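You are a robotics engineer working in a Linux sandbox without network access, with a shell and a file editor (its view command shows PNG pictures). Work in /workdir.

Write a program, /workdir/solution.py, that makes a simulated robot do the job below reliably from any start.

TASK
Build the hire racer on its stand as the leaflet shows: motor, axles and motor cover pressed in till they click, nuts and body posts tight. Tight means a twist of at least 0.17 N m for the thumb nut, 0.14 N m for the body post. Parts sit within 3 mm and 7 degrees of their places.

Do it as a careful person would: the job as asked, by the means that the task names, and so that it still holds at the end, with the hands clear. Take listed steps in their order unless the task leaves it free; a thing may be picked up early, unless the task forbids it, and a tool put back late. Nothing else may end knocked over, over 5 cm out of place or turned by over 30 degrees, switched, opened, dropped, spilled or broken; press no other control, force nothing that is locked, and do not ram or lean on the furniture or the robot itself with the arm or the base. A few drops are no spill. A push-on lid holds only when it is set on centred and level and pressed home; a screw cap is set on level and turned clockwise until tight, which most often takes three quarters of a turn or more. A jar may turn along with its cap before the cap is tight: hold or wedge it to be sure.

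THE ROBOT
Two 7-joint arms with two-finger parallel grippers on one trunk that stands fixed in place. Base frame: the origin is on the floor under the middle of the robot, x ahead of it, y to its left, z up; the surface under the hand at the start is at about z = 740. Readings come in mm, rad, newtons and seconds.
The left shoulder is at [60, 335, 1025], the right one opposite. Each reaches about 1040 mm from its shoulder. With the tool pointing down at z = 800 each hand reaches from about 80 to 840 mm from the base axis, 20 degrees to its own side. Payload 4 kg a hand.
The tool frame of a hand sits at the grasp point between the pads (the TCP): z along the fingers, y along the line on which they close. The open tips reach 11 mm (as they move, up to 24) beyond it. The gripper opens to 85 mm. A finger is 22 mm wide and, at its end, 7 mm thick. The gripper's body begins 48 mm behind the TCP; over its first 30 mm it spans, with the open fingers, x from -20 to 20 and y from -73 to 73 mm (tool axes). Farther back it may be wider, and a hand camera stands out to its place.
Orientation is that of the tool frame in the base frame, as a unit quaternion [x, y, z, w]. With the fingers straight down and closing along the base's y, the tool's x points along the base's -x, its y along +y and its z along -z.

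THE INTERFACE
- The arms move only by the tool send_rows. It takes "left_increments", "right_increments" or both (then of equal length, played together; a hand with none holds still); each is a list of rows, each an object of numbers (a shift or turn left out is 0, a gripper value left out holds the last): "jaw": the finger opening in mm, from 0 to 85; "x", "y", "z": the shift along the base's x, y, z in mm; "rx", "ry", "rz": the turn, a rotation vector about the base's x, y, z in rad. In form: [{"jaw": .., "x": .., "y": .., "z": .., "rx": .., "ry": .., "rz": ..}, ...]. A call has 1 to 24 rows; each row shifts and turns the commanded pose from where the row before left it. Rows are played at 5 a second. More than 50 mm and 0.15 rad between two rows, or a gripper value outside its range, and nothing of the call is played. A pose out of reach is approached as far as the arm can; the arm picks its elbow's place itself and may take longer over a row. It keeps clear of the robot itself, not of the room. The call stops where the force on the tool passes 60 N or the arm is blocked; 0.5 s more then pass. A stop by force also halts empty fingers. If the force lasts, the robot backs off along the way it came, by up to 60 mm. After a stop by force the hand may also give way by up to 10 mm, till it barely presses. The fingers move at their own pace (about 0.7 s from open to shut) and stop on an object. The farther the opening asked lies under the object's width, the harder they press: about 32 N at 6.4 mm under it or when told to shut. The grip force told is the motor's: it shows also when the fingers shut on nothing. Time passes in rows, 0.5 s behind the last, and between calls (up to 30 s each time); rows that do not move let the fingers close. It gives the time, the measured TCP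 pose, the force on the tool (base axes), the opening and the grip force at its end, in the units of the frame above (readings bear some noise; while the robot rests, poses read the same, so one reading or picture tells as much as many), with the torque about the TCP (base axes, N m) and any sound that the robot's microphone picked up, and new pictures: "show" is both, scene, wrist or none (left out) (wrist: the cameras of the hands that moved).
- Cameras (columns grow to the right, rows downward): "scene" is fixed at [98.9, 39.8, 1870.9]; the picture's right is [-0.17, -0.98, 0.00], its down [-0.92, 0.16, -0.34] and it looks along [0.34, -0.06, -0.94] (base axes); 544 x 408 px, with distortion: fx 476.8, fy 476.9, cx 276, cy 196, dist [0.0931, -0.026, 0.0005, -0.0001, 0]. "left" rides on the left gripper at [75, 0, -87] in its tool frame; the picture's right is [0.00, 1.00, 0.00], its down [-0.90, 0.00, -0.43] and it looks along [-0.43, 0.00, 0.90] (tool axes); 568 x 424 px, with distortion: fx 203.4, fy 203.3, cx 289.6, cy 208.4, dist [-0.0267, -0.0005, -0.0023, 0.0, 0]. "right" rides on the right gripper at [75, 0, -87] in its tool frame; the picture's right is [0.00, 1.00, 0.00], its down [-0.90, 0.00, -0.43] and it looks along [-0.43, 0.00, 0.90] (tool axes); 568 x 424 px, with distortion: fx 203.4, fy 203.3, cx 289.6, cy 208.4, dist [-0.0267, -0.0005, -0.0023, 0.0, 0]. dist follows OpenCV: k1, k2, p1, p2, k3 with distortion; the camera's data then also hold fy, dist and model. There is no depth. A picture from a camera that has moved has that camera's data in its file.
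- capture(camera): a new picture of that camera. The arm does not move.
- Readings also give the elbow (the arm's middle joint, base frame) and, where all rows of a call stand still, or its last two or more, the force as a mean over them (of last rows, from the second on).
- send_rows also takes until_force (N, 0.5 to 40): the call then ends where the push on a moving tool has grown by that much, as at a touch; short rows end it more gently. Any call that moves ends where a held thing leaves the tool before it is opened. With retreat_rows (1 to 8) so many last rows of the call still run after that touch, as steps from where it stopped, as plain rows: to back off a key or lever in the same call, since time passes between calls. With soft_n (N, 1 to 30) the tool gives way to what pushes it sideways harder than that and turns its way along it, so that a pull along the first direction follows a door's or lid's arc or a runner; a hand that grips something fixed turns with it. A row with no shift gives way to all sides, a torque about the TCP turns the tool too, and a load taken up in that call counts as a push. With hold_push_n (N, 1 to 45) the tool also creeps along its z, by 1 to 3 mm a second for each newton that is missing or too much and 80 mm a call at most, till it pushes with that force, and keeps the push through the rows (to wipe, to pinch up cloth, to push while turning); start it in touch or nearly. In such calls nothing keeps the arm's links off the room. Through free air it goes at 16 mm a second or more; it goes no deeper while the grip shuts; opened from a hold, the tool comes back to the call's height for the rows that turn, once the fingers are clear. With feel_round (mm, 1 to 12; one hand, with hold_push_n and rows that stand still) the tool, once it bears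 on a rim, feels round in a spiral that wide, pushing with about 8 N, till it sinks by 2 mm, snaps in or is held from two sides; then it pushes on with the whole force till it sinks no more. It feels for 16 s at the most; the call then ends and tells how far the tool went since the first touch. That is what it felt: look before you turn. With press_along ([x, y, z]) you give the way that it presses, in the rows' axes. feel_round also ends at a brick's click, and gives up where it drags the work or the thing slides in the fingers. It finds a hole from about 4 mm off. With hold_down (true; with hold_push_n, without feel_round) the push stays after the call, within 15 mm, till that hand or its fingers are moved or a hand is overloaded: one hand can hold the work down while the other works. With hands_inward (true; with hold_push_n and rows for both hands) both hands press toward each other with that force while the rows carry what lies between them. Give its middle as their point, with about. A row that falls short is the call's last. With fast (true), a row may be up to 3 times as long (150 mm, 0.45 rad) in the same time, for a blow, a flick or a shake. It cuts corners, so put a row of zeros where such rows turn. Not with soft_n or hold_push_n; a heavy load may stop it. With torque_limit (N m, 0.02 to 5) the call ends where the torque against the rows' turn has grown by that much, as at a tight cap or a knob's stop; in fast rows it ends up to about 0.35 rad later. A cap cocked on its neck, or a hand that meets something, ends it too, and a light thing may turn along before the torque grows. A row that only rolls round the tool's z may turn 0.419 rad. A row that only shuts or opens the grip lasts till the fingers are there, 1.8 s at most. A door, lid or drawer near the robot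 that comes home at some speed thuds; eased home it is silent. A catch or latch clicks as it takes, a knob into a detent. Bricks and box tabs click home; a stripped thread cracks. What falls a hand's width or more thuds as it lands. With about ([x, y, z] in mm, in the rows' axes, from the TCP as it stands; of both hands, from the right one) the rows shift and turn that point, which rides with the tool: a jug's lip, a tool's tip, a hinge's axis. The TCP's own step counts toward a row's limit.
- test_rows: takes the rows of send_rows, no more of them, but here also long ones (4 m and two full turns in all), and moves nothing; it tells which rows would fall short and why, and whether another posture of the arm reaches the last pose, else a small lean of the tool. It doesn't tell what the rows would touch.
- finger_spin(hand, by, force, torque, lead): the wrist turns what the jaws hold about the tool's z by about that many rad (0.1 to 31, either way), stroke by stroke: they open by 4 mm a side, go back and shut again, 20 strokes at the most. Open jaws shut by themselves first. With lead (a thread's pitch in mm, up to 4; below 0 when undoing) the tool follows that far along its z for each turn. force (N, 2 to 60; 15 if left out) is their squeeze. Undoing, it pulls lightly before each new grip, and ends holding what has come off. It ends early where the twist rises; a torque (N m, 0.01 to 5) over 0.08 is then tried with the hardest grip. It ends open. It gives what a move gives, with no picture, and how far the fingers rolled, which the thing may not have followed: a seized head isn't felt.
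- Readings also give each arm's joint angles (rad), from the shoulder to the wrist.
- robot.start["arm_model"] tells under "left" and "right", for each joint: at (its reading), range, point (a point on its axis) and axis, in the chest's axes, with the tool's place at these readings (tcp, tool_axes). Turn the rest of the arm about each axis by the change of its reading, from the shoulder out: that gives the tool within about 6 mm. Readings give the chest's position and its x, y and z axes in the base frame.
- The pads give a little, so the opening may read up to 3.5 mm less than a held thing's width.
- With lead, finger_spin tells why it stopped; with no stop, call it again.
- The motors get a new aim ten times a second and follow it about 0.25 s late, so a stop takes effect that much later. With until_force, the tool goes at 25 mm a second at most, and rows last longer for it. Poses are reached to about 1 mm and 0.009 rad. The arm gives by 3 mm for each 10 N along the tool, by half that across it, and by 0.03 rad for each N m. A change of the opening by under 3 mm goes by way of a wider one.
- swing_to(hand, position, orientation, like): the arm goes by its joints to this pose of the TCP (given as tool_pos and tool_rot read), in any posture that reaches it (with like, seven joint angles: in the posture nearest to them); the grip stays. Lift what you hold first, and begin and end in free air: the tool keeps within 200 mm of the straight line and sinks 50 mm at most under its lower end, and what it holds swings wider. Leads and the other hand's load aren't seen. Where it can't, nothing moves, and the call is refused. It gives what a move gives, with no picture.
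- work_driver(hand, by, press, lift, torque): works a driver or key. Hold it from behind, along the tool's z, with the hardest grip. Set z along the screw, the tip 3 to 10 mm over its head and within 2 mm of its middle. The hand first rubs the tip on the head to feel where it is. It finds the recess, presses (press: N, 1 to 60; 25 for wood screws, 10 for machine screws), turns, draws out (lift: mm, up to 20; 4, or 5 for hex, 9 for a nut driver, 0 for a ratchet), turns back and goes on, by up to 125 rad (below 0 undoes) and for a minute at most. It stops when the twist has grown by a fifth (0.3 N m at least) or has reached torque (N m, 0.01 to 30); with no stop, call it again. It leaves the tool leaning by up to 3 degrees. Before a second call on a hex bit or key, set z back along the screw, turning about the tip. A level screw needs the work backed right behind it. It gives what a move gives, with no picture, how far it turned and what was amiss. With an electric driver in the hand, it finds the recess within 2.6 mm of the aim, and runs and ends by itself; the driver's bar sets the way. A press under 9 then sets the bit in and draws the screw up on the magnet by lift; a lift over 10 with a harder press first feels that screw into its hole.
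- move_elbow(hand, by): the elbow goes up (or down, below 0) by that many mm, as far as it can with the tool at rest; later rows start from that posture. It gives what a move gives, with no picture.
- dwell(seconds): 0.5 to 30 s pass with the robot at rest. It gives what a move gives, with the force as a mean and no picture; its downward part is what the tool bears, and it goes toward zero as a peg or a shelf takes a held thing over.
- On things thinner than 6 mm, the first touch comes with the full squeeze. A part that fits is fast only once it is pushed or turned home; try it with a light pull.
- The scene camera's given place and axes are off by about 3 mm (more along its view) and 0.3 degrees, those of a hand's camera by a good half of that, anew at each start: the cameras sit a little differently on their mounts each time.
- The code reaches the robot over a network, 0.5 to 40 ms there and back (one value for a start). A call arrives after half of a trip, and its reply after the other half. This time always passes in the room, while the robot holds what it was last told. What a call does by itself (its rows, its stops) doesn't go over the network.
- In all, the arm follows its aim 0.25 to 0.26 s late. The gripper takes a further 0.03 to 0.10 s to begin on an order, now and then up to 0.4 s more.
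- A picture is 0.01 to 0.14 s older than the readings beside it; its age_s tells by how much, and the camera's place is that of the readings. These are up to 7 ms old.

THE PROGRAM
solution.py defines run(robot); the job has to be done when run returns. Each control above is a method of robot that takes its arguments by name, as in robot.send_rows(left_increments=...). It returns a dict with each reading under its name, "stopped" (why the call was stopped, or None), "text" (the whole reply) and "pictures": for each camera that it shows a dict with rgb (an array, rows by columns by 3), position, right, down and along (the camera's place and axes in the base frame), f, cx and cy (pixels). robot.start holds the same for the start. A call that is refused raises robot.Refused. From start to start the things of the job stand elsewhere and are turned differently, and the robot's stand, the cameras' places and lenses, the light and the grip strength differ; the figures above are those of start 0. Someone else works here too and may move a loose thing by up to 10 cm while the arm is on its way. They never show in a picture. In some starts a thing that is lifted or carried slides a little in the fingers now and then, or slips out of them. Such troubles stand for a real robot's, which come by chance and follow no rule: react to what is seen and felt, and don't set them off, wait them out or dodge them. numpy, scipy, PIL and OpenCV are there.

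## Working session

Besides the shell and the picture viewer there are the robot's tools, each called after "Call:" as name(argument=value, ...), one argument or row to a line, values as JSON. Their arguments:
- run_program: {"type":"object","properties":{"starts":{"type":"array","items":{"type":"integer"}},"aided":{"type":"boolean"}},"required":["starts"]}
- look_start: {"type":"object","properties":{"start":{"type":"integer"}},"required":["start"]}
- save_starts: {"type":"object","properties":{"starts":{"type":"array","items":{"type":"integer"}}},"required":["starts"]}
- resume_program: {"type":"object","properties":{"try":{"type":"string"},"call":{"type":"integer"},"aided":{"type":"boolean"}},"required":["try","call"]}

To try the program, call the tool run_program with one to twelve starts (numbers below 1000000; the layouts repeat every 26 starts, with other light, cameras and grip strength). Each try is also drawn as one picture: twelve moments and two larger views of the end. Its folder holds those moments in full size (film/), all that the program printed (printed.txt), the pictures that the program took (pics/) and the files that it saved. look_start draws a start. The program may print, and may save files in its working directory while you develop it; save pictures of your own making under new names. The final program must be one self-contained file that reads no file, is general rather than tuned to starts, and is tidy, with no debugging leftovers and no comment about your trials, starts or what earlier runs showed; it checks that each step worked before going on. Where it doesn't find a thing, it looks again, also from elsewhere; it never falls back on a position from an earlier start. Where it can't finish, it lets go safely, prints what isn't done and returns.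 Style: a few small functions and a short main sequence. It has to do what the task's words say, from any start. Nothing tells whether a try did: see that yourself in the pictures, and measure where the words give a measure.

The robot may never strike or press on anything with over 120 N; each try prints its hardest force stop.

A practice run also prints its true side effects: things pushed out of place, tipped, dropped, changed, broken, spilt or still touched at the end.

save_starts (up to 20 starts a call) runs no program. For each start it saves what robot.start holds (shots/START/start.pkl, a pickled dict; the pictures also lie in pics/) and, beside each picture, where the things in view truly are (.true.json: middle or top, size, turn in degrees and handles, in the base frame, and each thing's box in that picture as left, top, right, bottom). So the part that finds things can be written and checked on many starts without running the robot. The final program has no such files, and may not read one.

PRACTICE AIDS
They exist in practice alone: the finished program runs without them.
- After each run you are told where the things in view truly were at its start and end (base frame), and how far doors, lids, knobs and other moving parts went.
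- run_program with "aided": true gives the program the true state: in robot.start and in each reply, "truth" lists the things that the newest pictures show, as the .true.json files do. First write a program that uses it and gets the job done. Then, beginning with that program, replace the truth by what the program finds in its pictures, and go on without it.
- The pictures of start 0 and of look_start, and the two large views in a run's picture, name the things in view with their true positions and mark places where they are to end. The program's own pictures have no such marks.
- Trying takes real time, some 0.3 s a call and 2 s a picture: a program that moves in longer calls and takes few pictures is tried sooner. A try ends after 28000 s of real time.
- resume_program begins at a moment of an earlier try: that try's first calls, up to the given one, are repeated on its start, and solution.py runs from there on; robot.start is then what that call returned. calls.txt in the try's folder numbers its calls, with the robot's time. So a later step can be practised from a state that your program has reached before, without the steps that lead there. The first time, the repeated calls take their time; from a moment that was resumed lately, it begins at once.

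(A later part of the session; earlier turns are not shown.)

```bash
cd /workdir; cat src/dbg.py src/dbg_run.py; cat exp4.py; cat lg.sh ins.sh; ls runs
```

```text
# ---- development only
import pickle, time, traceback, os, builtins
LOG = open("log.txt", "w")
def log(*a): builtins.print(*a, file=LOG, flush=True)
def fmt(a): return "[" + " ".join(f"{v:.1f}" for v in np.r_[a[:3, 3], np.degrees(Rotation.from_matrix(a[:3, :3]).as_rotvec())]) + "]"
def tfmt(a): return "[" + " ".join(f"{v:.1f}" for v in np.r_[a[:3, 3], np.degrees(yaw_of(a @ DOWN)), np.degrees(np.arccos(min(1, -a[2, 2])))]) + "]"
NAMES = {id(p.shape): p.name for p in KIT + (RACK, JIG)}; NAMES[id(CHASSIS)] = "chassis"
SHOTS, G = [], dict(call=0, t=0, truth=[], quiet=0, bench=None, tag="")
SKIP = ("_tool_pos", "_tool_rot", "_contact_force", "_moment", "_gripper_", "_joint angles", "_elbow", "chest ", "t: ", "joints allow", "_mean force", "truth")

class Spy:
    def __init__(self, robot):
        self.robot, self.start, self.Refused = robot, robot.start, robot.Refused
    def __getattr__(self, name):
        def call(**k):
            G["call"] += 1
            r = getattr(self.robot, name)(**k)
            G["t"] = r.get("t", G["t"])
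            if r.get("truth"): G["truth"] = r["truth"]
            if name != "capture":
                s = k.get("hand") or ("left" if "left_increments" in k else "right")
                rows = k.get(s + "_increments", [])
                opts = {a: b for a, b in k.items() if "increments" not in a and a not in ("hand", "like", "orientation", "press_along")}
                extra = " | ".join(l for l in r["text"].split("\n") if not any(x in l[:24] for x in SKIP)).split("; the commanded pose now")[0]
                at = pose(r[s + "_tool_pos"], Rotation.from_quat(r[s + "_tool_rot"]).as_matrix())
                total = [round(sum(row.get(a, 0) for row in rows), 1 if len(a) == 1 else 2) for a in ("x", "y", "z", "rz")]
                jaw = [row["jaw"] for row in rows if "jaw" in row]
                log(f"    . {G['call']} t={G['t']:.0f} {s[0]} {name if not rows else str(len(rows)) + 'r'} {total} {jaw or ''} {opts or ''} -> {tfmt(at)} F={r[s+'_contact_force']} M={r[s+'_moment']} w={r[s+'_gripper_width']} g={r[s+'_gripper_force']} q7={r[s+'_joint angles'][6]:.2f} {extra[:300]}".replace(", ", " "))
            return r
        return call

_look = Hand.look
def _look2(self):
    v = _look(self)
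    SHOTS.append(dict(call=G["call"], at=v.at.copy(), tool=v.tool, lens=v.lens, dist=v.dist, width=self.width, side=self.side, t=G["t"], tag=G["tag"], truth=G["truth"],
                      held=self.hold and (self.hold.thing.part.name, self.hold.at.copy()), car=G["bench"] and G["bench"].car))
    log(f"    look {len(SHOTS) - 1} call {G['call']}")
    return v
Hand.look = _look2

TRUE = {"battery": ("short battery", 0), "servo": ("steering servo", 180), "speed controller": ("speed controller", 0), "receiver": ("radio receiver", 0),
        "transponder": ("lap transponder", 0), "battery brace": ("battery brace", 90), "bumper": ("foam bumper", -90), "aerial": ("aerial tube", 0),
        "motor": ("electric motor", 180), "rear axle": ("rear axle", 180), "front axle": ("front axle", 0), "motor cover": ("motor cover", 0),
        "thumb nut": ("thumb nut", 0), "body post": ("body post", 0)}
def err(part, at):
    T = G["truth"]; T = T.get("things", []) if isinstance(T, dict) else T
    T = [t for t in T if t["name"] == TRUE[part.name][0]]
    if not T: return "truth:none"
    c = apply(at, part.shape.middle)
    t = min(T, key=lambda t: np.linalg.norm(c - t["centre"]))
    yaw = np.degrees(wrap(yaw_of(at) - np.radians(t["yaw"] + TRUE[part.name][1]), part.period)) if part.period > 1 else 0
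    return f"err={np.round(c - t['centre'], 1).tolist()} yaw {yaw:.1f} truetilt {t['tilt']}".replace(", ", " ")

def hook(name, after=None, quiet=False, before=None):
    f = globals()[name]
    def g(*a, **k):
        state = before(*a, **k) if before else None
        G["quiet"] += quiet; t0 = time.process_time()
        try: r = f(*a, **k)
        finally: G["quiet"] -= quiet
        if after:
            text = after(r, state, *a, **k)
            if text: log(f"  {name} ({time.process_time() - t0:.1f}s): {text}")
        return r
    globals()[name] = g

def plain(bench):
    return dict(car=bench.car, leaflet=bench.leaflet, table=bench.table.solids[0].low, strangers=[x.solids[0].low for x, _ in bench.strangers],
                fixed=[at for _, at in bench.fixed], built=[(NAMES[id(s)], at) for s, at in bench.built], hand=bench.hands.index(bench.hand),
                things=[(t.part.name, t.at, t.sure) for t in bench.things], mounts=[h.mount for h in bench.hands], ats=[h.at for h in bench.hands], call=G["call"])
def record(bench, thing, seat):
    bench.things.remove(thing); bench.built.append((thing.part.shape, seat))
def restore(bench, d):
    parts = {p.name: p for p in KIT}
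    bench.car, bench.leaflet = d["car"], d["leaflet"]
    bench.table = Shape([prism(d["table"][:, :2], TABLE - 1, TABLE, BARE)], 100)
    bench.strangers = [(Shape([prism(o[:, :2], TABLE, TABLE + 80, GREY)], 4.0), np.eye(4)) for o in d["strangers"]]
    bench.fixed = list(zip((STAND, RACK.shape), d["fixed"])); bench.built = [(parts[n].shape, at) for n, at in d["built"]]
    bench.hand = bench.hands[d["hand"]]; bench.things = []
    for n, at, sure in d["things"]:
        t = Thing(parts[n]); t.at, t.sure = at, sure; bench.things.append(t)
    for h, m in zip(bench.hands, d["mounts"]): h.mount = m

RESUME = None
STOP_AT = None
TORQUE_TEST = True
class Stop(Exception): pass
STATES = {}
def dump(): pickle.dump(dict(shots=SHOTS, states=STATES), open("shots.pkl", "wb"))
def gfmt(g): return g and f"{g.hand.side} tool {tfmt(g.tool)} wrist {g.hand.wrist(g.tool):.1f} w {g.width} open {g.opening} end {fmt(g.end)}"
hook("fit", lambda r, s, views, shape, at, *a, **k: not G["quiet"] and f"{NAMES.get(id(shape), 'seen')} share {r[1]:.2f} moved {fmt(inverse(at) @ r[0])}")
hook("take_stock", lambda r, s, b, w: f"car {fmt(b.car)} leaflet {fmt(b.leaflet)} rack {fmt(b.fixed[1][1])} strangers {[x.middle[:2].round().tolist() for x, _ in b.strangers]}\n    "
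     + "\n    ".join(f"{t.part.name} {t.sure and fmt(t.at)}" for t in b.things), True)
hook("calibrate", lambda r, s, b, h, e: f"{h.side} mount {fmt(inverse(MOUNT) @ h.mount)} car {fmt(b.car)}")
hook("seek", lambda r, s, b, t: f"{t.part.name} {fmt(t.at)} {err(t.part, t.at)}", True)
hook("confirm", lambda r, s, b, g: f"{r} {g.thing.part.name} {fmt(g.thing.at)} {err(g.thing.part, g.thing.at)}")
hook("pick_up", lambda r, s, b, g: f"width {g.hand.width} marks {np.isfinite(g.hand.hold.seen.marks[:, 0]).sum()}", before=lambda b, g: log("  GRASP", gfmt(g)))
hook("follow_slide", lambda r, s, hold, view, o: f"moved {fmt(inverse(s) @ hold.at)} {err(hold.thing.part, view.tool @ hold.at)}", before=lambda hold, *a: hold.at)
hook("follow_car", lambda r, s, b, *a: fmt(b.car))
hook("is_seated", lambda r, s, b, h, part, tool, seat, *a: f"{r} seat {err(part, b.car @ seat)}")
hook("off_seat", lambda r, s, *a: str(np.round(r, 1)))
hook("holds_fast", lambda r, s, h, w: f"{r} load {h.load} weight {w}")
hook("plan_aside", lambda r, s, *a: gfmt(r))
hook("recover", before=lambda b: log("  RECOVER", b.hand.hold and b.hand.hold.thing.part.name))
_init = Trouble.__init__
def _trouble(self, text):
    _init(self, text); log(f"TROUBLE t={G['t']:.0f} call {G['call']}: {text}")
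Trouble.__init__ = _trouble
def _step(bench, action, part, place, *more):
    k = len(STATES) + (RESUME[1] if RESUME else 0)
    STATES[k] = plain(bench); G["tag"] = f"{k} {part.name}"; dump()
    if k == STOP_AT: raise Stop
    log(f"STEP {k} {action.__name__} {part.name} t={G['t']:.0f} call {G['call']} cpu {time.process_time():.0f}")
hook("persist", before=_step)
_persist, COUNT = persist, itertools.count()
def persist(*a):
    if not RESUME or next(COUNT) >= RESUME[1]: _persist(*a)
_ready = get_ready
def get_ready(bench):
    G["bench"] = bench
    if not RESUME: return _ready(bench)
    d = pickle.load(open(f"/workdir/runs/{RESUME[0]}/shots.pkl", "rb"))["states"][RESUME[1]]
    restore(bench, d); G["call"] = d["call"]
def torque_test(bench):
    for part, place, t in ((NUT, NEAR_NUT, .18), (NUT, FAR_NUT, .18), (POST, NEAR_POST, .15), (POST, FAR_POST, .15)):
        hand = min(bench.hands, key=lambda hand: hand.strain(wound_back(bench, hand, part, place)) + (hand is not bench.hand))
        start = wound_back(bench, hand, part, place)
        reach_in(bench, hand, hand.upright(start[:3, 3], 0), part.pinches[0][1] + 12)
        hand.jaw(0); a = yaw_of(hand.at @ DOWN)
        stopped = hand.turn(.5, .02, torque_limit=t)
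        log(f"TORQUE {part.name} {place} turned {wrap(a - yaw_of(hand.at @ DOWN)):.2f} {stopped}")
        let_go(bench, hand)
    bench.travel(bench.hand, bench.hand.home)
_run = run
def run(robot):
    try:
        _run(Spy(robot))
        if TORQUE_TEST and not G["bench"].things: torque_test(G["bench"])
    except Stop: pass
    except Exception:
        log("CRASH " + traceback.format_exc()); print(traceback.format_exc()[-600:])
    log(f"END t={G['t']:.0f} call {G['call']} cpu {time.process_time():.0f}"); dump()

def true_yaw(bench, hand, part, place):
    hand.look(); T = G["truth"]; T = T.get("things", []) if isinstance(T, dict) else T
    c = apply(bench.car, place)
    T = [t for t in T if t["name"] == part.name]
    t = min(T, key=lambda t: np.linalg.norm(c[:2] - t["centre"][:2]))
    return t["yaw"], t["centre"][2]
def curve(bench, part, place, limits, step):
    hand = min(bench.hands, key=lambda hand: hand.strain(wound_back(bench, hand, part, place)) + (hand is not bench.hand))
    start = wound_back(bench, hand, part, place); w = part.pinches[0][1]
    reach_in(bench, hand, start, w + 12)
    hand.jaw(0); y0, z = true_yaw(bench, hand, part, place); slips = 0
    for L in limits:
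        if hand.sign * hand.wrist(hand.at) > 1.7:
            hand.jaw(w + 9); hand.turn(-WRIST_RANGE - hand.sign * (hand.roll + wrap(hand.wrist(hand.at) - hand.roll))); hand.settle(start, 1.2); hand.jaw(0)
        a = yaw_of(hand.at @ DOWN)
        stopped = hand.turn(23.5 * step, step, torque_limit=L)
        y, z = true_yaw(bench, hand, part, place)
        log(f"CURVE {part.name} L={L} step {step} hand {np.degrees(wrap(a - yaw_of(hand.at @ DOWN))):.1f} true {np.degrees(wrap(np.radians(y0 - y))):.0f} z {z} {'stop' if stopped else 'NO STOP'}")
        y0 = y
    let_go(bench, hand)
def snug(bench, part, place):
    hand = min(bench.hands, key=lambda hand: hand.strain(wound_back(bench, hand, part, place)) + (hand is not bench.hand))
    reach_in(bench, hand, wound_back(bench, hand, part, place), part.pinches[0][1] + 12)
    run_down(bench, hand, part, place, 3); let_go(bench, hand)
def run(robot):
    robot = Spy(robot); bench = G["bench"] = Bench(robot)
    get_ready(bench)
    try:
        if bench.car[1, 3] > 0:
            for s in STEPS:
                if s[1] in (BATTERY, BRACE) or s[0] is start_thread and s[1] is NUT: persist(bench, *s)
            tighten(bench, NUT, FAR_NUT, NUT_TORQUE)
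            snug(bench, NUT, NEAR_NUT)
            curve(bench, NUT, NEAR_NUT, (.08, .08, .1, .1, .12, .12, .14, .16, .18, .18, .2, .22, .22, .22, .17, .25, .28), .04)
            curve(bench, NUT, FAR_NUT, (.1, .13, .15, .17, .19, .21, .23, .25, .28, .31, .35, .4, .45, .5, .6, .7), .02)
        else:
            for s in STEPS:
                if s[1] is BUMPER or s[0] is start_thread and s[1] is POST: persist(bench, *s)
            tighten(bench, POST, FAR_POST, POST_TORQUE)
            snug(bench, POST, NEAR_POST)
            curve(bench, POST, NEAR_POST, (.08, .08, .1, .1, .12, .12, .14, .16, .16, .19, .19, .19, .14, .22, .25), .04)
            curve(bench, POST, FAR_POST, (.1, .12, .14, .16, .18, .2, .22, .25, .28, .31, .35, .4, .45, .5, .6), .02)
    except Exception:
        log(traceback.format_exc())
    pickle.dump(dict(shots=SHOTS, states={}), open("shots.pkl", "wb"))
#!/bin/bash
# lg.sh run step [step_end] : compact log
awk -v a="^STEP $2 " -v b="^STEP ${3:-$(($2+1))} " '$0~a{f=1} $0~b{f=0} f' runs/$1/log.txt | grep -v "^    l" | sed 's/ M=\[[^]]*\]//; s/stopped in row/STOP/; s/(right hand)//; s/(left hand)//; s/: the force on the tool changed.*//; s/ q7=[^ ]*//; s/ ([0-9.]*s)//; s/^ *\.* *//; s/  */ /g; s/until_force/uf/; s/hold_push_n/push/; s/torque_limit/tl/'"; s/'//g" | cut -c1-190
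#!/bin/bash
./lg.sh $1 $2 $3 | grep -E "^(STEP|TROUBLE|GRASP|RECOVER|follow_slide|follow_car|off_seat|holds_fast|is_seated|seek|plan_aside)|uf: 3|push|heard" | sed 's/ truetilt/ tt/; s/^\([0-9]*\) t=[0-9]* /\1 /; s/ stops so far.*60 N//; s/ w=[^ ]* g=[^ ]*//; s/moved \[[-0. ]*\] //; s/ 740.0 0.0 0.0//' | cut -c1-135
002_start1
004_start0
005_start0
006_start0
007_start0
008_start0
009_start0
009_start1
009_start10
009_start11
009_start2
009_start3
009_start4
009_start5
009_start6
009_start7
009_start8
009_start9
010_start0
010_start26
010_start52
011_start0
012_start0
013_start0
014_start0
015_start0
015_start13
015_start14
015_start2
016_start2
017_start38
017_start39
017_start40
017_start41
017_start42
017_start43
017_start44
017_start45
017_start46
017_start47
017_start48
017_start49
018_start65
018_start66
018_start69
018_start76
019_start64
019_start73
019_start74
019_start91
020_start64
020_start73
020_start74
020_start91
021_start117
021_start118
021_start120
021_start121
022_start122
022_start123
022_start124
022_start126
```

```bash
cd /workdir; for r in 122 123 124 126; do echo == $r; grep -E "^CURVE" runs/022_start$r/log.txt | sed 's/CURVE //; s/thumb //; s/body //; s/step //' | paste -sd'|' | cut -c1-1700; done
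```

```text
== 122
post L=0.08 0.04 hand 0.1 true 1 z 824.0 stop|post L=0.08 0.04 hand 0.4 true 0 z 824.0 stop|post L=0.1 0.04 hand 1.1 true 1 z 824.0 stop|post L=0.1 0.04 hand 1.1 true 1 z 824.0 stop|post L=0.12 0.04 hand 1.6 true 1 z 824.0 stop|post L=0.12 0.04 hand 1.2 true 2 z 824.0 stop|post L=0.14 0.04 hand 2.9 true 2 z 824.0 stop|post L=0.16 0.04 hand 1.6 true 2 z 824.0 stop|post L=0.16 0.04 hand 1.6 true 0 z 824.0 stop|post L=0.19 0.04 hand 1.3 true 2 z 824.0 stop|post L=0.19 0.04 hand 1.5 true 1 z 824.0 stop|post L=0.19 0.04 hand 1.2 true 1 z 824.0 stop|post L=0.14 0.04 hand 1.0 true 0 z 824.0 stop|post L=0.22 0.04 hand 1.4 true 2 z 824.0 stop|post L=0.25 0.04 hand 1.3 true 1 z 824.0 stop|post L=0.1 0.02 hand 0.4 true 0 z 824.0 stop|post L=0.12 0.02 hand 0.3 true 0 z 824.0 stop|post L=0.14 0.02 hand 1.1 true 0 z 824.0 stop|post L=0.16 0.02 hand 0.9 true 0 z 824.0 stop|post L=0.18 0.02 hand 0.9 true 0 z 824.0 stop|post L=0.2 0.02 hand 0.9 true 0 z 824.0 stop|post L=0.22 0.02 hand 13.5 true 1 z 824.0 stop|post L=0.25 0.02 hand 5.6 true 2 z 824.0 stop|post L=0.28 0.02 hand 0.8 true 0 z 824.0 stop|post L=0.31 0.02 hand 0.5 true 1 z 824.0 stop|post L=0.35 0.02 hand 1.1 true 0 z 824.0 stop|post L=0.4 0.02 hand 26.5 true 3 z 824.0 NO STOP|post L=0.45 0.02 hand 26.5 true 3 z 824.0 NO STOP|post L=0.5 0.02 hand 27.2 true 1 z 824.0 NO STOP|post L=0.6 0.02 hand 27.1 true 1 z 824.0 NO STOP
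== 123
nut L=0.08 0.04 hand 53.7 true 54 z 809.0 NO STOP|nut L=0.08 0.04 hand 45.8 true 46 z 809.0 stop|nut L=0.1 0.04 hand 1.5 true 1 z 809.0 stop|nut L=0.1 0.04 hand 2.0 true 2 z 809.0 stop|nut L=0.12 0.04 hand 2.4 true 3 z 809.0 stop|nut L=0.12 0.04 hand 1.8 true 1 z 809.0 stop|nut L=0.14 0.04 hand 3.6 true 4 z 809.0 stop|nut L=0.16 0.04 hand 6.8 true 7 z 809.0 stop|nut L=0.18 0.04 hand 5.7 true 6 z 809.0 stop|nut L=0.18 0.04 hand 2.4 true 3 z 809.0 stop|nut L=0.2 0.04 hand 2.9 true 4 z 809.0 stop|nut L=0.22 0.04 hand 2.9 true 4 z 809.0 stop|nut L=0.22 0.04 hand 1.3 true 3 z 809.0 stop|nut L=0.22 0.04 hand 0.8 true 3 z 809.0 stop|nut L=0.17 0.04 hand 0.6 true 2 z 809.0 stop|nut L=0.25 0.04 hand 1.7 true 2 z 809.0 stop|nut L=0.28 0.04 hand 2.8 true 2 z 809.0 stop|nut L=0.1 0.02 hand 27.0 true 26 z 809.0 NO STOP|nut L=0.13 0.02 hand 26.9 true 18 z 809.0 NO STOP|nut L=0.15 0.02 hand 26.8 true 24 z 809.0 NO STOP|nut L=0.17 0.02 hand 14.6 true 14 z 809.0 stop|nut L=0.19 0.02 hand 0.4 true 1 z 809.0 stop|nut L=0.21 0.02 hand 1.2 true 1 z 809.0 stop|nut L=0.23 0.02 hand 1.6 true 1 z 809.0 stop|nut L=0.25 0.02 hand 6.0 true 6 z 809.0 stop|nut L=0.28 0.02 hand 6.0 true 4 z 809.0 stop|nut L=0.31 0.02 hand 26.9 true 8 z 809.0 NO STOP|nut L=0.35 0.02 hand 26.7 true 3 z 809.0 NO STOP|nut L=0.4 0.02 hand 26.6 true 1 z 809.0 NO STOP|nut L=0.45 0.02 hand 26.7 true 1 z 809.0 NO STOP|nut L=0.5 0.02 hand 27.3 true 2 z 809.0 NO STOP|nut L=0.6 0.02 hand 26.8 true 1 z 809.0 NO STOP|nut L=0.7 0.02 hand 27.0 true 1 z 809.0 NO STOP
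== 124
nut L=0.08 0.04 hand 53.9 true 54 z 809.0 NO STOP|nut L=0.08 0.04 hand 53.7 true 53 z 809.0 NO STOP|nut L=0.1 0.04 hand 37.1 true 21 z 809.0 stop|nut L=0.1 0.04 hand 0.9 true 1 z 809.0 stop|nut L=0.12 0.04 hand 1.1 true 1 z 809.0 stop|nut L=0.12 0.04 hand 1.6 true 2 z 809.0 stop|nut L=0.14 0.04 hand 2.0 true 2 z 809.0 stop|nut L=0.16 0.04 hand 4.2 true 4 z 809.0 stop|nut L=0.18 0.04 hand 6.2 true 5 z 809.0 stop|nut L=0.18 0.04 hand 1.5 true 2 z 809.0 stop|nut L=0.2 0.04 hand 4.4 true 3 z 809.0 stop|nut L=0.22 0.04 hand 5.5 true 6 z 809.0 stop|nut L=0.22 0.04 hand 3.2 true 3 z 809.0 stop|nut L=0.22 0.04 hand 4.4 true 3 z 809.0 stop|nut L=0.17 0.04 hand 0.6 true 2 z 809.0 stop|nut L=0.25 0.04 hand 2.5 true 1 z 809.0 stop|nut L=0.28 0.04 hand 53.7 true 2 z 809.0 NO STOP|nut L=0.1 0.02 hand 26.7 true 26 z 809.0 NO STOP|nut L=0.13 0.02 hand 27.0 true 24 z 809.0 NO STOP|nut L=0.15 0.02 hand 27.0 true 15 z 809.0 NO STOP|nut L=0.17 0.02 hand 26.6 true 24 z 809.0 NO STOP|nut L=0.19 0.02 hand 26.8 true 2 z 809.0 NO STOP|nut L=0.21 0.02 hand 5.3 true 1 z 809.0 stop|nut L=0.23 0.02 hand 0.9 true 1 z 809.0 stop|nut L=0.25 0.02 hand 26.9 true 4 z 809.0 NO STOP|nut L=0.28 0.02 hand 26.7 true 1 z 809.0 NO STOP|nut L=0.31 0.02 hand 27.0 true 1 z 809.0 NO STOP|nut L=0.35 0.02 hand 26.6 true 2 z 809.0 NO STOP|nut L=0.4 0.02 hand 27.0 true 1 z 809.0 NO STOP|nut L=0.45 0.02 hand 26.6 true 1 z 809.0 NO STOP|nut L=0.5 0.02 hand 26.8 true 1 z 809.0 NO STOP|nut L=0.6 0.02 hand 26.8 true 1 z 809.0 NO STOP|nut L=0.7 0.02 hand 26.9 true 1 z 809.0 NO STOP
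== 126
post L=0.08 0.04 hand 1.1 true 1 z 824.0 stop|post L=0.08 0.04 hand 0.8 true 1 z 824.0 stop|post L=0.1 0.04 hand 0.9 true 1 z 824.0 stop|post L=0.1 0.04 hand 1.2 true 1 z 824.0 stop|post L=0.12 0.04 hand 3.2 true 3 z 824.0 stop|post L=0.12 0.04 hand 1.3 true 2 z 824.0 stop|post L=0.14 0.04 hand 1.1 true 1 z 824.0 stop|post L=0.16 0.04 hand 1.4 true 1 z 824.0 stop|post L=0.16 0.04 hand 0.9 true 1 z 824.0 stop|post L=0.19 0.04 hand 1.2 true 1 z 824.0 stop|post L=0.19 0.04 hand 1.4 true 2 z 824.0 stop|post L=0.19 0.04 hand 1.5 true 1 z 824.0 stop|post L=0.14 0.04 hand 0.9 true 1 z 824.0 stop|post L=0.22 0.04 hand 1.0 true 1 z 824.0 stop|post L=0.25 0.04 hand 1.3 true 1 z 824.0 stop|post L=0.1 0.02 hand 0.6 true 1 z 824.0 stop|post L=0.12 0.02 hand 0.7 true 1 z 824.0 stop|post L=0.14 0.02 hand 0.8 true 1 z 824.0 stop|post L=0.16 0.02 hand 0.6 true 1 z 824.0 stop|post L=0.18 0.02 hand 0.5 true 0 z 824.0 stop|post L=0.2 0.02 hand 0.5 true 1 z 824.0 stop|post L=0.22 0.02 hand 0.6 true 1 z 824.0 stop|post L=0.25 0.02 hand 0.6 true 1 z 824.0 stop|post L=0.28 0.02 hand 0.5 true 1 z 824.0 stop|post L=0.31 0.02 hand 1.0 true 1 z 824.0 stop|post L=0.35 0.02 hand 1.1 true 1 z 824.0 stop|post L=0.4 0.02 hand 2.1 true 2 z 824.0 stop|post L=0.45 0.02 hand 26.7 true 4 z 824.0 NO STOP|post L=0.5 0.02 hand 26.5 true 4 z 824.0 NO STOP|post L=0.6 0.02 hand 27.0 true 1 z 824.0 NO STOP
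```

```bash
cd /workdir; ./lg.sh 021_start117 10 15 | cut -c1-170 | grep -v "^fit\|^off_seat" | head -120
```

```text
STEP 10 start_thread thumb nut t=466 call 354 cpu 53
355 t=470 l 13r [-40.8 550.1 106.2 0.43] -> [370.0 479.8 999.7 -155.2 0.3] F=[0.5 0.0 -0.4] w=28.0 g=0.0 
356 t=474 r 11r [327.1 226.1 -160.9 -1.4] [40.0] -> [697.0 -253.0 839.8 74.8 0.3] F=[-1.1 0.8 -0.8] w=39.7 g=0.2 
357 t=474 r 2r [0 0 0.0 0] -> [696.9 -253.1 839.5 74.8 0.3] F=[1.0 0.2 -0.3] w=39.7 g=0.1 
359 t=476 r 1r [-37.8 10.6 -1.2 0.0] -> [659.7 -241.9 837.2 75.3 0.4] F=[0.2 -0.4 0.2] w=39.7 g=0.0 
360 t=477 r 2r [0 0 0.0 0] -> [659.6 -241.9 837.3 75.3 0.4] F=[0.2 0.2 0.4] w=39.7 g=0.1 
confirm: True thumb nut [675.6 -256.8 740.0 0.0 0.0 0.0] err=[-0.4 0.2 0.0] yaw 0.0 truetilt 0
GRASP right tool [675.6 -256.8 768.6 75.0 0.0] wrist -2.0 w 24 open 40 end [411.3 -49.9 802.0 0.0 0.0 30.3]
362 t=479 r 1r [16.1 -14.6 -39.3 -0.0] [40.0] -> [675.8 -256.3 799.8 74.9 0.4] F=[-0.6 -0.7 -0.1] w=39.7 g=0.1 
363 t=481 r 7r [-0.1 -0.2 -30.4 0.0] {uf: 5} -> [675.8 -255.8 768.2 74.8 0.4] F=[-0.1 -0.1 -0.1] w=39.7 g=0.1 
364 t=482 r 1r [0 0 0 0] [0.0] -> [675.7 -256.6 768.9 74.9 0.2] F=[-0.2 -0.1 -0.1] w=23.3 g=22.3 
365 t=483 r 2r [0 0 0.0 0] -> [675.7 -256.6 768.8 74.9 0.2] F=[0.5 0.2 -0.4] w=23.3 g=21.7 
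367 t=485 r 7r [0.0 -0.1 30.3 -0.0] {uf: 10} -> [675.7 -256.7 798.6 74.9 0.2] F=[-0.1 0.7 -0.4] w=23.3 g=21.5 
pick_up: width 23.3 marks 60
368 t=487 r 3r [0.0 -0.1 105.1 0.0] -> [674.8 -257.0 903.8 74.9 0.3] F=[-0.4 0.4 -0.1] w=23.3 g=21.8 
369 t=492 r 24r [-158.0 124.3 -0.0 3.19] -> [517.7 -132.4 903.7 -102.2 0.3] F=[0.0 1.1 -0.1] w=23.3 g=21.8 
370 t=496 r 16r [-105.3 82.9 -0.0 2.13] -> [410.9 -48.6 903.7 19.9 0.3] F=[0.3 1.0 0.3] w=23.3 g=21.7 
371 t=496 r 1r [0.5 -1.3 -39.9 -0.01] -> [411.7 -50.3 863.9 19.3 0.4] F=[0.8 -1.0 -0.6] w=23.3 g=22.2 
372 t=497 r 2r [0 0 0.0 0] -> [412.0 -50.7 863.5 19.3 0.5] F=[0.1 0.2 -0.5] w=23.3 g=21.9 
follow_slide: moved [0.0 0.0 0.0 0.0 0.0 0.0] err=[-0.3 0.1 -1.3] yaw 0.0 truetilt 1
follow_car: [470.1 0.4 740.0 0.0 0.0 90.6]
374 t=498 r 2r [-0.3 -0.0 -13.1 0.01] -> [411.6 -50.1 850.4 19.8 0.4] F=[0.7 0.5 -0.3] w=23.3 g=21.4 
375 t=499 r 1r [-0.1 -0.0 -3.9 -0.0] -> [411.2 -50.3 846.2 19.8 0.2] F=[-0.3 0.4 0.2] w=23.3 g=21.9 
376 t=501 r 13r [0.0 0.1 -18.8 -0.0] {uf: 3} -> [411.7 -49.9 840.8 19.8 0.2] F=[-0.3 -0.6 -0.5] w=23.3 g=21.5 STOP 7 
377 t=503 r 6r [0 0 0.0 0] {push: 5} -> [411.5 -50.1 840.3 19.8 0.2] F=[-1.2 -0.6 3.4] w=23.3 g=21.6 
378 t=506 r 3r [0 0 0.0 0] {push: 8 feel_round: 3} -> [410.8 -50.5 833.7 19.8 0.1] F=[-0.4 0.4 -0.1] w=23.3 g=21.7 the right tool went since the first touch: [-0.5 -0.3 -
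379 t=507 r 6r [0 0 0.0 0] {push: 6} -> [410.8 -50.5 833.7 19.8 0.1] F=[-0.8 -1.2 6.9] w=23.3 g=21.4 
380 t=511 r 15r [0 0 0.0 -2.0] {push: 4} -> [411.4 -50.1 833.7 -95.1 0.3] F=[1.0 2.8 5.1] w=23.3 g=21.4 
381 t=517 r 13r [0 0 0.0 -3.6] {push: 4 tl: 0.1} -> [410.9 -50.8 833.0 58.9 0.3] F=[1.0 -0.1 3.2] w=23.3 g=21.8 
382 t=518 r 1r [0 0 0 0] [33.0] -> [410.8 -50.6 831.9 58.9 0.3] F=[0.6 -0.4 -0.4] w=33.3 g=0.0 
383 t=523 r 14r [0 0 0.0 5.59] -> [411.3 -50.3 831.4 19.5 0.1] F=[-0.3 -0.7 0.1] w=33.3 g=0.0 
384 t=524 r 1r [0 0 0 0] [22.0] -> [411.2 -50.4 831.4 19.3 0.0] F=[0.4 0.5 -0.5] w=23.9 g=2.6 
385 t=528 r 14r [0 0 -0.7 -5.6] {tl: 0.08} -> [410.0 -49.6 831.0 58.3 0.1] F=[-2.0 -0.2 0.1] w=23.6 g=2.3 
386 t=529 r 1r [0 0 0 0] [33.0] -> [411.0 -50.4 831.6 58.4 0.3] F=[0.9 -0.1 0.5] w=33.5 g=0.1 
387 t=534 r 14r [0 0 0.0 5.6] -> [411.2 -50.6 831.7 19.6 0.3] F=[-0.4 -0.1 0.0] w=33.5 g=0.1 
388 t=535 r 1r [0 0 0 0] [22.0] -> [410.1 -50.3 831.8 19.7 0.1] F=[-1.5 1.3 0.4] w=24.2 g=2.5 
389 t=540 r 14r [0 0 -0.7 -5.6] {tl: 0.08} -> [409.9 -50.0 830.6 58.8 0.0] F=[-1.1 -0.2 0.2] w=23.7 g=4.0 
390 t=541 r 1r [0 0 0 0] [33.0] -> [411.0 -50.2 831.9 58.9 0.1] F=[-0.3 -0.5 -0.4] w=33.0 g=0.1 
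391 t=546 r 14r [0 0 0.0 5.59] -> [411.4 -50.9 832.0 19.5 0.2] F=[-0.5 0.3 -1.1] w=33.0 g=0.1 
392 t=547 r 1r [0 0 0 0] [22.0] -> [410.8 -49.7 832.1 19.5 0.0] F=[-0.1 1.2 1.1] w=24.0 g=3.0 
393 t=552 r 14r [0 0 -0.7 -5.6] {tl: 0.08} -> [411.2 -49.5 832.8 58.4 0.1] F=[-2.2 0.2 0.6] w=23.0 g=2.5 
394 t=553 r 1r [0 0 0 0] [39.0] -> [411.2 -51.0 832.1 58.4 0.3] F=[0.5 0.1 0.1] w=39.1 g=0.1 
395 t=554 r 4r [-0.2 0.1 50.0 0.0] -> [410.5 -50.9 882.4 58.4 0.3] F=[-0.2 -0.8 1.1] w=39.1 g=0.1 
396 t=555 r 2r [15.2 63.0 15.3 -0.0] -> [426.2 12.3 896.0 58.4 0.4] F=[0.5 0.2 0.0] w=39.1 g=0.0 
397 t=556 r 2r [0 0 0.0 0] -> [426.0 12.3 896.5 58.4 0.2] F=[-0.3 0.1 0.2] w=39.1 g=0.0 
is_seated: True seat err=[0.1 -0.2 -2.0] yaw 0.0 truetilt 0
STEP 11 start_thread thumb nut t=556 call 398 cpu 54
399 t=558 r 8r [-124.3 55.3 -58.4 1.07] [40.0] -> [302.8 67.9 839.5 119.9 0.4] F=[-0.2 0.5 0.9] w=39.1 g=0.1 
400 t=559 r 1r [-0.9 -0.3 -5.9 -0.0] -> [301.3 67.6 832.6 119.7 0.3] F=[-0.3 0.1 -0.5] w=39.1 g=0.1 
401 t=560 r 2r [0 0 0.0 0] -> [301.5 67.5 832.8 119.7 0.3] F=[-0.5 -0.7 0.4] w=39.1 g=0.0 
403 t=561 r 2r [59.9 -23.4 5.5 0.0] -> [361.0 44.9 838.2 119.9 0.3] F=[-0.1 -0.2 -0.6] w=39.1 g=0.0 
404 t=562 r 2r [0 0 0.0 0] -> [361.0 44.7 838.3 119.7 0.3] F=[0.9 0.5 -0.6] w=39.1 g=0.0 
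confirm: True thumb nut [350.3 24.1 740.0 0.0 -0.0 44.9] err=[0.3 0.1 0.0] yaw 0.0 truetilt 0
GRASP right tool [350.3 24.1 768.6 119.9 0.0] wrist -1.9 w 24 open 40 end [530.1 -49.0 802.0 0.0 0.0 30.6]
406 t=563 r 2r [-10.7 -20.8 -39.6 -0.0] [40.0] -> [350.0 23.7 799.0 119.7 0.2] F=[0.2 -0.3 0.1] w=39.1 g=0.1 
407 t=565 r 7r [0.1 0.2 -30.2 0.0] {uf: 5} -> [349.8 23.3 768.8 119.7 0.2] F=[0.8 0.5 -0.4] w=39.1 g=0.0 
408 t=566 r 1r [0 0 0 0] [0.0] -> [349.8 23.2 768.8 119.7 0.2] F=[0.8 0.3 0.3] w=23.1 g=21.9 
409 t=567 r 2r [0 0 0.0 0] -> [349.8 23.2 768.8 119.7 0.2] F=[0.6 -0.6 0.6] w=23.1 g=21.3 
411 t=569 r 7r [-0.3 -0.7 30.1 -0.0] {uf: 10} -> [350.2 23.2 799.3 119.7 0.2] F=[0.0 -0.5 -0.5] w=23.1 g=21.7 
pick_up: width 23.1 marks 63
412 t=570 r 2r [0.3 0.0 69.9 0.0] -> [349.9 22.3 868.4 119.7 0.2] F=[-0.2 0.0 0.0] w=23.1 g=21.7 
413 t=575 r 24r [130.6 -52.0 0.3 3.2] -> [479.7 -30.6 868.3 -56.8 0.3] F=[0.4 -0.3 0.4] w=23.1 g=21.4 
414 t=578 r 9r [49.0 -19.5 0.1 1.2] -> [528.7 -50.2 868.2 12.2 0.2] F=[0.4 -1.2 -0.4] w=23.1 g=21.2 
415 t=578 r 1r [0.8 1.0 -4.4 -0.01] -> [528.9 -49.0 863.6 11.5 0.1] F=[-0.3 0.5 1.0] w=23.1 g=21.5 
416 t=580 r 2r [0 0 0.0 0] -> [529.0 -49.1 863.9 11.5 0.2] F=[0.5 0.2 0.6] w=23.1 g=21.7 
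follow_slide: moved [0.0 0.0 0.0 0.0 0.0 0.0] err=[-0.4 0.1 0.1] yaw 0.0 truetilt 1
follow_car: [470.1 -0.6 740.0 0.0 0.0 90.0]
418 t=581 r 2r [-0.3 -1.7 -12.9 -0.01] -> [529.6 -50.7 850.9 11.0 0.2] F=[0.6 -0.8 0.7] w=23.1 g=22.4 
419 t=582 r 1r [-0.2 -0.0 -4.0 0.0] -> [528.6 -50.3 847.0 11.0 0.1] F=[0.4 0.7 0.2] w=23.1 g=21.7 
420 t=584 r 13r [0.1 -0.2 -19.1 0.0] {uf: 3} -> [528.9 -51.1 835.3 11.0 0.1] F=[0.5 -0.2 1.0] w=23.1 g=21.9 STOP 11 
421 t=586 r 6r [0 0 0.0 0] {push: 6} -> [528.9 -51.1 835.3 11.0 0.1] F=[-1.1 -1.7 4.5] w=23.1 g=21.8 
422 t=590 r 15r [0 0 0.0 -2.0] {push: 4} -> [529.7 -50.1 834.9 -103.6 0.1] F=[2.4 0.7 4.3] w=23.1 g=21.7 
423 t=595 r 13r [0 0 0.0 -3.6] {push: 4 tl: 0.1} -> [529.1 -51.2 833.9 50.2 0.4] F=[-1.8 0.1 4.7] w=23.1 g=21.3 
424 t=597 r 1r [0 0 0 0] [33.0] -> [529.0 -51.3 833.8 50.3 0.4] F=[0.4 0.7 0.5] w=33.5 g=0.1 
425 t=602 r 14r [0 0 0.0 5.61] -> [528.9 -51.1 833.0 11.7 0.3] F=[-0.5 -0.1 -0.3] w=33.5 g=0.0 
426 t=603 r 1r [0.6 0.4 -1.4 -0.0] -> [529.5 -50.0 830.9 11.7 0.4] F=[-1.1 -0.4 -0.6] w=33.5 g=0.3 
427 t=604 r 1r [0 0 0 0] [22.0] -> [529.5 -50.4 830.5 11.7 0.4] F=[0.5 -0.8 0.2] w=23.6 g=4.3 
428 t=609 r 14r [0 0 -0.7 -5.6] {tl: 0.08} -> [529.0 -50.5 830.6 50.3 0.3] F=[-1.3 -1.2 0.3] w=23.0 g=3.5 
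429 t=610 r 1r [0 0 0 0] [33.0] -> [529.1 -50.4 830.7 50.4 0.3] F=[-0.8 0.4 0.2] w=32.9 g=0.1 
430 t=615 r 14r [0 0 0.0 5.61] -> [528.9 -50.5 831.5 12.0 0.2] F=[-0.9 -0.2 -0.2] w=32.9 g=0.0 
431 t=616 r 1r [0 0 0 0] [22.0] -> [528.8 -50.5 831.4 12.0 0.2] F=[0.3 0.4 0.9] w=23.7 g=3.3 
432 t=622 r 14r [0 0 -0.7 -5.6] {tl: 0.08} -> [529.1 -50.3 832.0 50.8 0.3] F=[-0.8 -0.4 1.5] w=23.7 g=3.5 
433 t=622 r 1r [0 0 0 0] [33.0] -> [529.4 -50.0 830.7 50.9 0.3] F=[-0.4 -0.6 0.7] w=32.5 g=0.0 
434 t=628 r 14r [0 0 0.0 5.6] -> [529.6 -49.8 831.3 11.9 0.2] F=[-0.2 -0.6 0.9] w=32.5 g=0.0 
435 t=628 r 1r [0 0 0 0] [22.0] -> [529.7 -49.9 831.4 11.9 0.3] F=[0.5 0.0 -0.1] w=24.1 g=4.1 
436 t=634 r 14r [0 0 -0.7 -5.6] {tl: 0.08} -> [529.4 -50.0 831.8 50.6 0.3] F=[-2.2 -1.0 1.5] w=23.9 g=4.1 
437 t=634 r 1r [0 0 0 0] [39.9] -> [529.4 -49.8 830.9 50.8 0.2] F=[0.1 0.9 -0.6] w=40.3 g=0.1 
438 t=636 r 4r [-0.1 0.4 49.1 0.0] -> [529.1 -50.3 880.4 50.8 0.2] F=[0.7 -0.8 0.0] w=40.3 g=0.1 
439 t=637 r 2r [22.7 59.5 16.3 -0.0] -> [551.9 11.1 896.6 50.9 0.5] F=[-0.2 0.5 0.6] w=40.3 g=0.0 
440 t=638 r 2r [0 0 0.0 0] -> [551.7 11.2 896.8 51.1 0.2] F=[-0.3 -0.1 0.3] w=40.3 g=0.1 
is_seated: True seat err=[-0.5 -0.7 -2.0] yaw 0.0 truetilt 0
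STEP 12 tighten thumb nut t=638 call 441 cpu 55
442 t=643 r 24r [-12.8 -35.3 -20.0 3.2] [36.0] -> [539.6 -26.5 877.9 -125.7 0.2] F=[0.1 -1.1 -0.3] w=36.5 g=0.1 
443 t=647 r 18r [-9.6 -26.5 -15.0 2.4] -> [531.1 -54.0 863.2 11.8 0.6] F=[-0.6 -0.2 -0.1] w=36.5 g=0.0 
444 t=648 r 1r [-1.6 3.3 -1.6 -0.0] -> [529.6 -50.7 861.4 11.8 0.1] F=[0.3 0.0 0.2] w=36.5 g=0.1 
445 t=650 r 6r [-0.0 0.0 -29.9 -0.0] {uf: 5} -> [529.0 -50.0 830.9 11.7 0.1] F=[-0.4 0.1 -0.4] w=36.5 g=0.0 
446 t=651 r 1r [0 0 0 0] [33.0] -> [528.9 -50.0 831.0 11.3 0.1] F=[0.0 0.8 -0.7] w=33.1 g=0.0 
447 t=651 r 1r [0 0 0.0 0.01] -> [530.0 -50.3 831.1 11.7 0.1] F=[0.6 0.0 0.1] w=33.1 g=0.0 
448 t=652 r 1r [0 0 0 0] [22.0] -> [529.8 -50.0 831.1 11.7 0.2] F=[0.0 0.6 0.9] w=24.1 g=2.9 
449 t=658 r 14r [0 0 -0.7 -5.6] {tl: 0.08} -> [529.8 -49.7 832.2 50.6 0.3] F=[-0.3 -0.7 1.7] w=24.1 g=2.5 
450 t=659 r 1r [0 0 0 0] [33.0] -> [529.9 -49.7 830.9 51.2 0.4] F=[-0.2 0.6 -0.1] w=32.6 g=0.0 
451 t=664 r 14r [0 0 0.0 5.59] -> [530.4 -50.5 832.6 11.6 0.0] F=[0.6 0.0 0.2] w=32.6 g=0.0 
452 t=664 r 1r [-0.9 -0.2 -1.0 0.0] -> [528.6 -51.1 830.6 11.3 0.2] F=[-0.3 -0.1 -0.4] w=32.6 g=0.0 
453 t=665 r 1r [0.9 0.4 1.0 0.01] -> [529.7 -49.8 831.6 11.8 0.1] F=[-0.2 -0.5 0.4] w=32.6 g=0.1 
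454 t=666 r 1r [0 0 0 0] [22.0] -> [529.7 -49.8 831.5 11.8 0.1] F=[-0.8 -0.4 0.0] w=23.9 g=3.8 
455 t=671 r 14r [0 0 -0.7 -5.6] {tl: 0.08} -> [529.2 -49.5 832.0 50.8 0.1] F=[0.3 -1.5 -0.4] w=23.6 g=3.8 
456 t=672 r 1r [0 0 0 0] [33.0] -> [529.2 -49.7 831.1 50.9 0.1] F=[0.0 -0.6 0.2] w=33.5 g=0.1 
457 t=677 r 14r [0 0 0.0 5.6] -> [529.9 -49.9 831.3 11.8 0.3] F=[-0.8 -1.4 -0.3] w=33.5 g=0.0 
458 t=678 r 1r [0 0 0 0] [22.0] -> [529.8 -49.6 831.1 11.7 0.3] F=[-0.1 -0.9 0.3] w=23.9 g=2.8 
459 t=683 r 14r [0 0 -0.7 -5.6] {tl: 0.08} -> [529.6 -49.9 831.7 50.5 0.1] F=[-0.8 -1.1 1.9] w=23.1 g=3.6 
460 t=705 r finger_spin [0 0 0 0] {by: 4 force: 15 torque: 0.22 lead: 0.8} -> [529.4 -50.3 831.5 178.9 0.2] F=[-0.9 0.5 -0.2] w=35.6 g=0.0 fingers rolled: 0.925 | strokes
461 t=706 r 1r [0 0 0 0] [51.6] -> [529.4 -50.3 831.4 178.9 0.3] F=[0.6 -0.6 -0.4] w=51.5 g=0.1 
462 t=710 r 17r [0.0 -0.3 49.7 2.24] -> [530.0 -49.9 880.8 -52.3 0.2] F=[-0.4 0.5 0.0] w=51.5 g=0.1 
463 t=714 r 17r [-60.7 -19.2 15.9 -2.25] -> [469.0 -69.1 897.1 178.2 0.4] F=[0.3 -1.1 0.8] w=51.5 g=0.1 
464 t=715 r 2r [0 0 0.0 0] -> [469.0 -69.0 896.6 178.3 0.5] F=[-0.6 -0.3 -0.4] w=51.5 g=0.0 
is_seated: True seat err=[-0.5 -0.7 0.0] yaw 0.0 truetilt 0
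STEP 13 tighten thumb nut t=715 call 465 cpu 55
466 t=720 r 24r [-52.0 16.5 -31.5 3.12] [36.0] -> [415.8 -52.1 865.8 -2.4 0.0] F=[-0.1 0.0 0.2] w=35.4 g=0.1 
467 t=721 r 3r [-6.5 2.1 -3.9 0.39] -> [408.9 -50.4 861.3 20.1 0.2] F=[1.2 -0.3 0.6] w=35.4 g=0.0 
468 t=722 r 1r [1.6 -0.2 0.3 -0.01] -> [410.5 -50.6 861.7 19.3 0.3] F=[0.2 -0.1 -0.7] w=35.4 g=0.1 
```

```bash
cd /workdir; grep -h "torque_limit" runs/02[12]*/log.txt | grep -o "q7=.*" | cut -d' ' -f2- | sed 's/[0-9.-]\+/N/g' | sort | uniq -c | sort -rn | head; grep -h "^TORQUE" runs/021*/log.txt | cut -c1-150; cat ed.py
```

```text
    151 
     87 stopped in row N (right hand): the torque grew by the amount asked; the commanded pose is now the measured one
     25 stopped in row N (left hand): the torque grew by the amount asked; the commanded pose is now the measured one
      3 stopped in row N (right hand): the held thing left the tool; the commanded pose is now the measured one
TORQUE thumb nut (-50, 59.5, 62) turned 0.19 stopped in row 11 (right hand): the torque grew by the amount asked; the commanded pose is now the measur
TORQUE thumb nut (-50, -59.5, 62) turned 0.05 stopped in row 4 (right hand): the torque grew by the amount asked; the commanded pose is now the measur
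TORQUE body post (148, 30, 53) turned 0.20 stopped in row 12 (right hand): the torque grew by the amount asked; the commanded pose is now the measured
TORQUE body post (148, -30, 53) turned 0.01 stopped in row 2 (right hand): the torque grew by the amount asked; the commanded pose is now the measured
TORQUE thumb nut (-50, 59.5, 62) turned 0.29 stopped in row 17 (right hand): the torque grew by the amount asked; the commanded pose is now the measur
TORQUE thumb nut (-50, -59.5, 62) turned 0.09 stopped in row 6 (right hand): the torque grew by the amount asked; the commanded pose is now the measur
TORQUE body post (148, 30, 53) turned 0.02 stopped in row 3 (right hand): the torque grew by the amount asked; the commanded pose is now the measured 
TORQUE body post (148, -30, 53) turned 0.01 stopped in row 2 (left hand): the torque grew by the amount asked; the commanded pose is now the measured 
TORQUE thumb nut (-50, 59.5, 62) turned 0.08 stopped in row 5 (left hand): the torque grew by the amount asked; the commanded pose is now the measured
TORQUE thumb nut (-50, -59.5, 62) turned 0.10 stopped in row 7 (left hand): the torque grew by the amount asked; the commanded pose is now the measure
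TORQUE body post (148, 30, 53) turned 0.01 stopped in row 2 (left hand): the torque grew by the amount asked; the commanded pose is now the measured o
TORQUE body post (148, -30, 53) turned 0.01 stopped in row 2 (left hand): the torque grew by the amount asked; the commanded pose is now the measured 
def sub(p,*pairs):
    p='/workdir/src/'+p if '/' not in p else p
    s=open(p).read()
    for a,b in zip(pairs[::2],pairs[1::2]):
        assert a in s,(p,a)
        s=s.replace(a,b)
    open(p,'w').write(s)
def between(p,a,b,new):
    p='/workdir/src/'+p if '/' not in p else p
    s=open(p).read(); i=s.index(a); j=s.index(b,i) if b else len(s)
    open(p,'w').write(s[:i]+new+s[j:])
```

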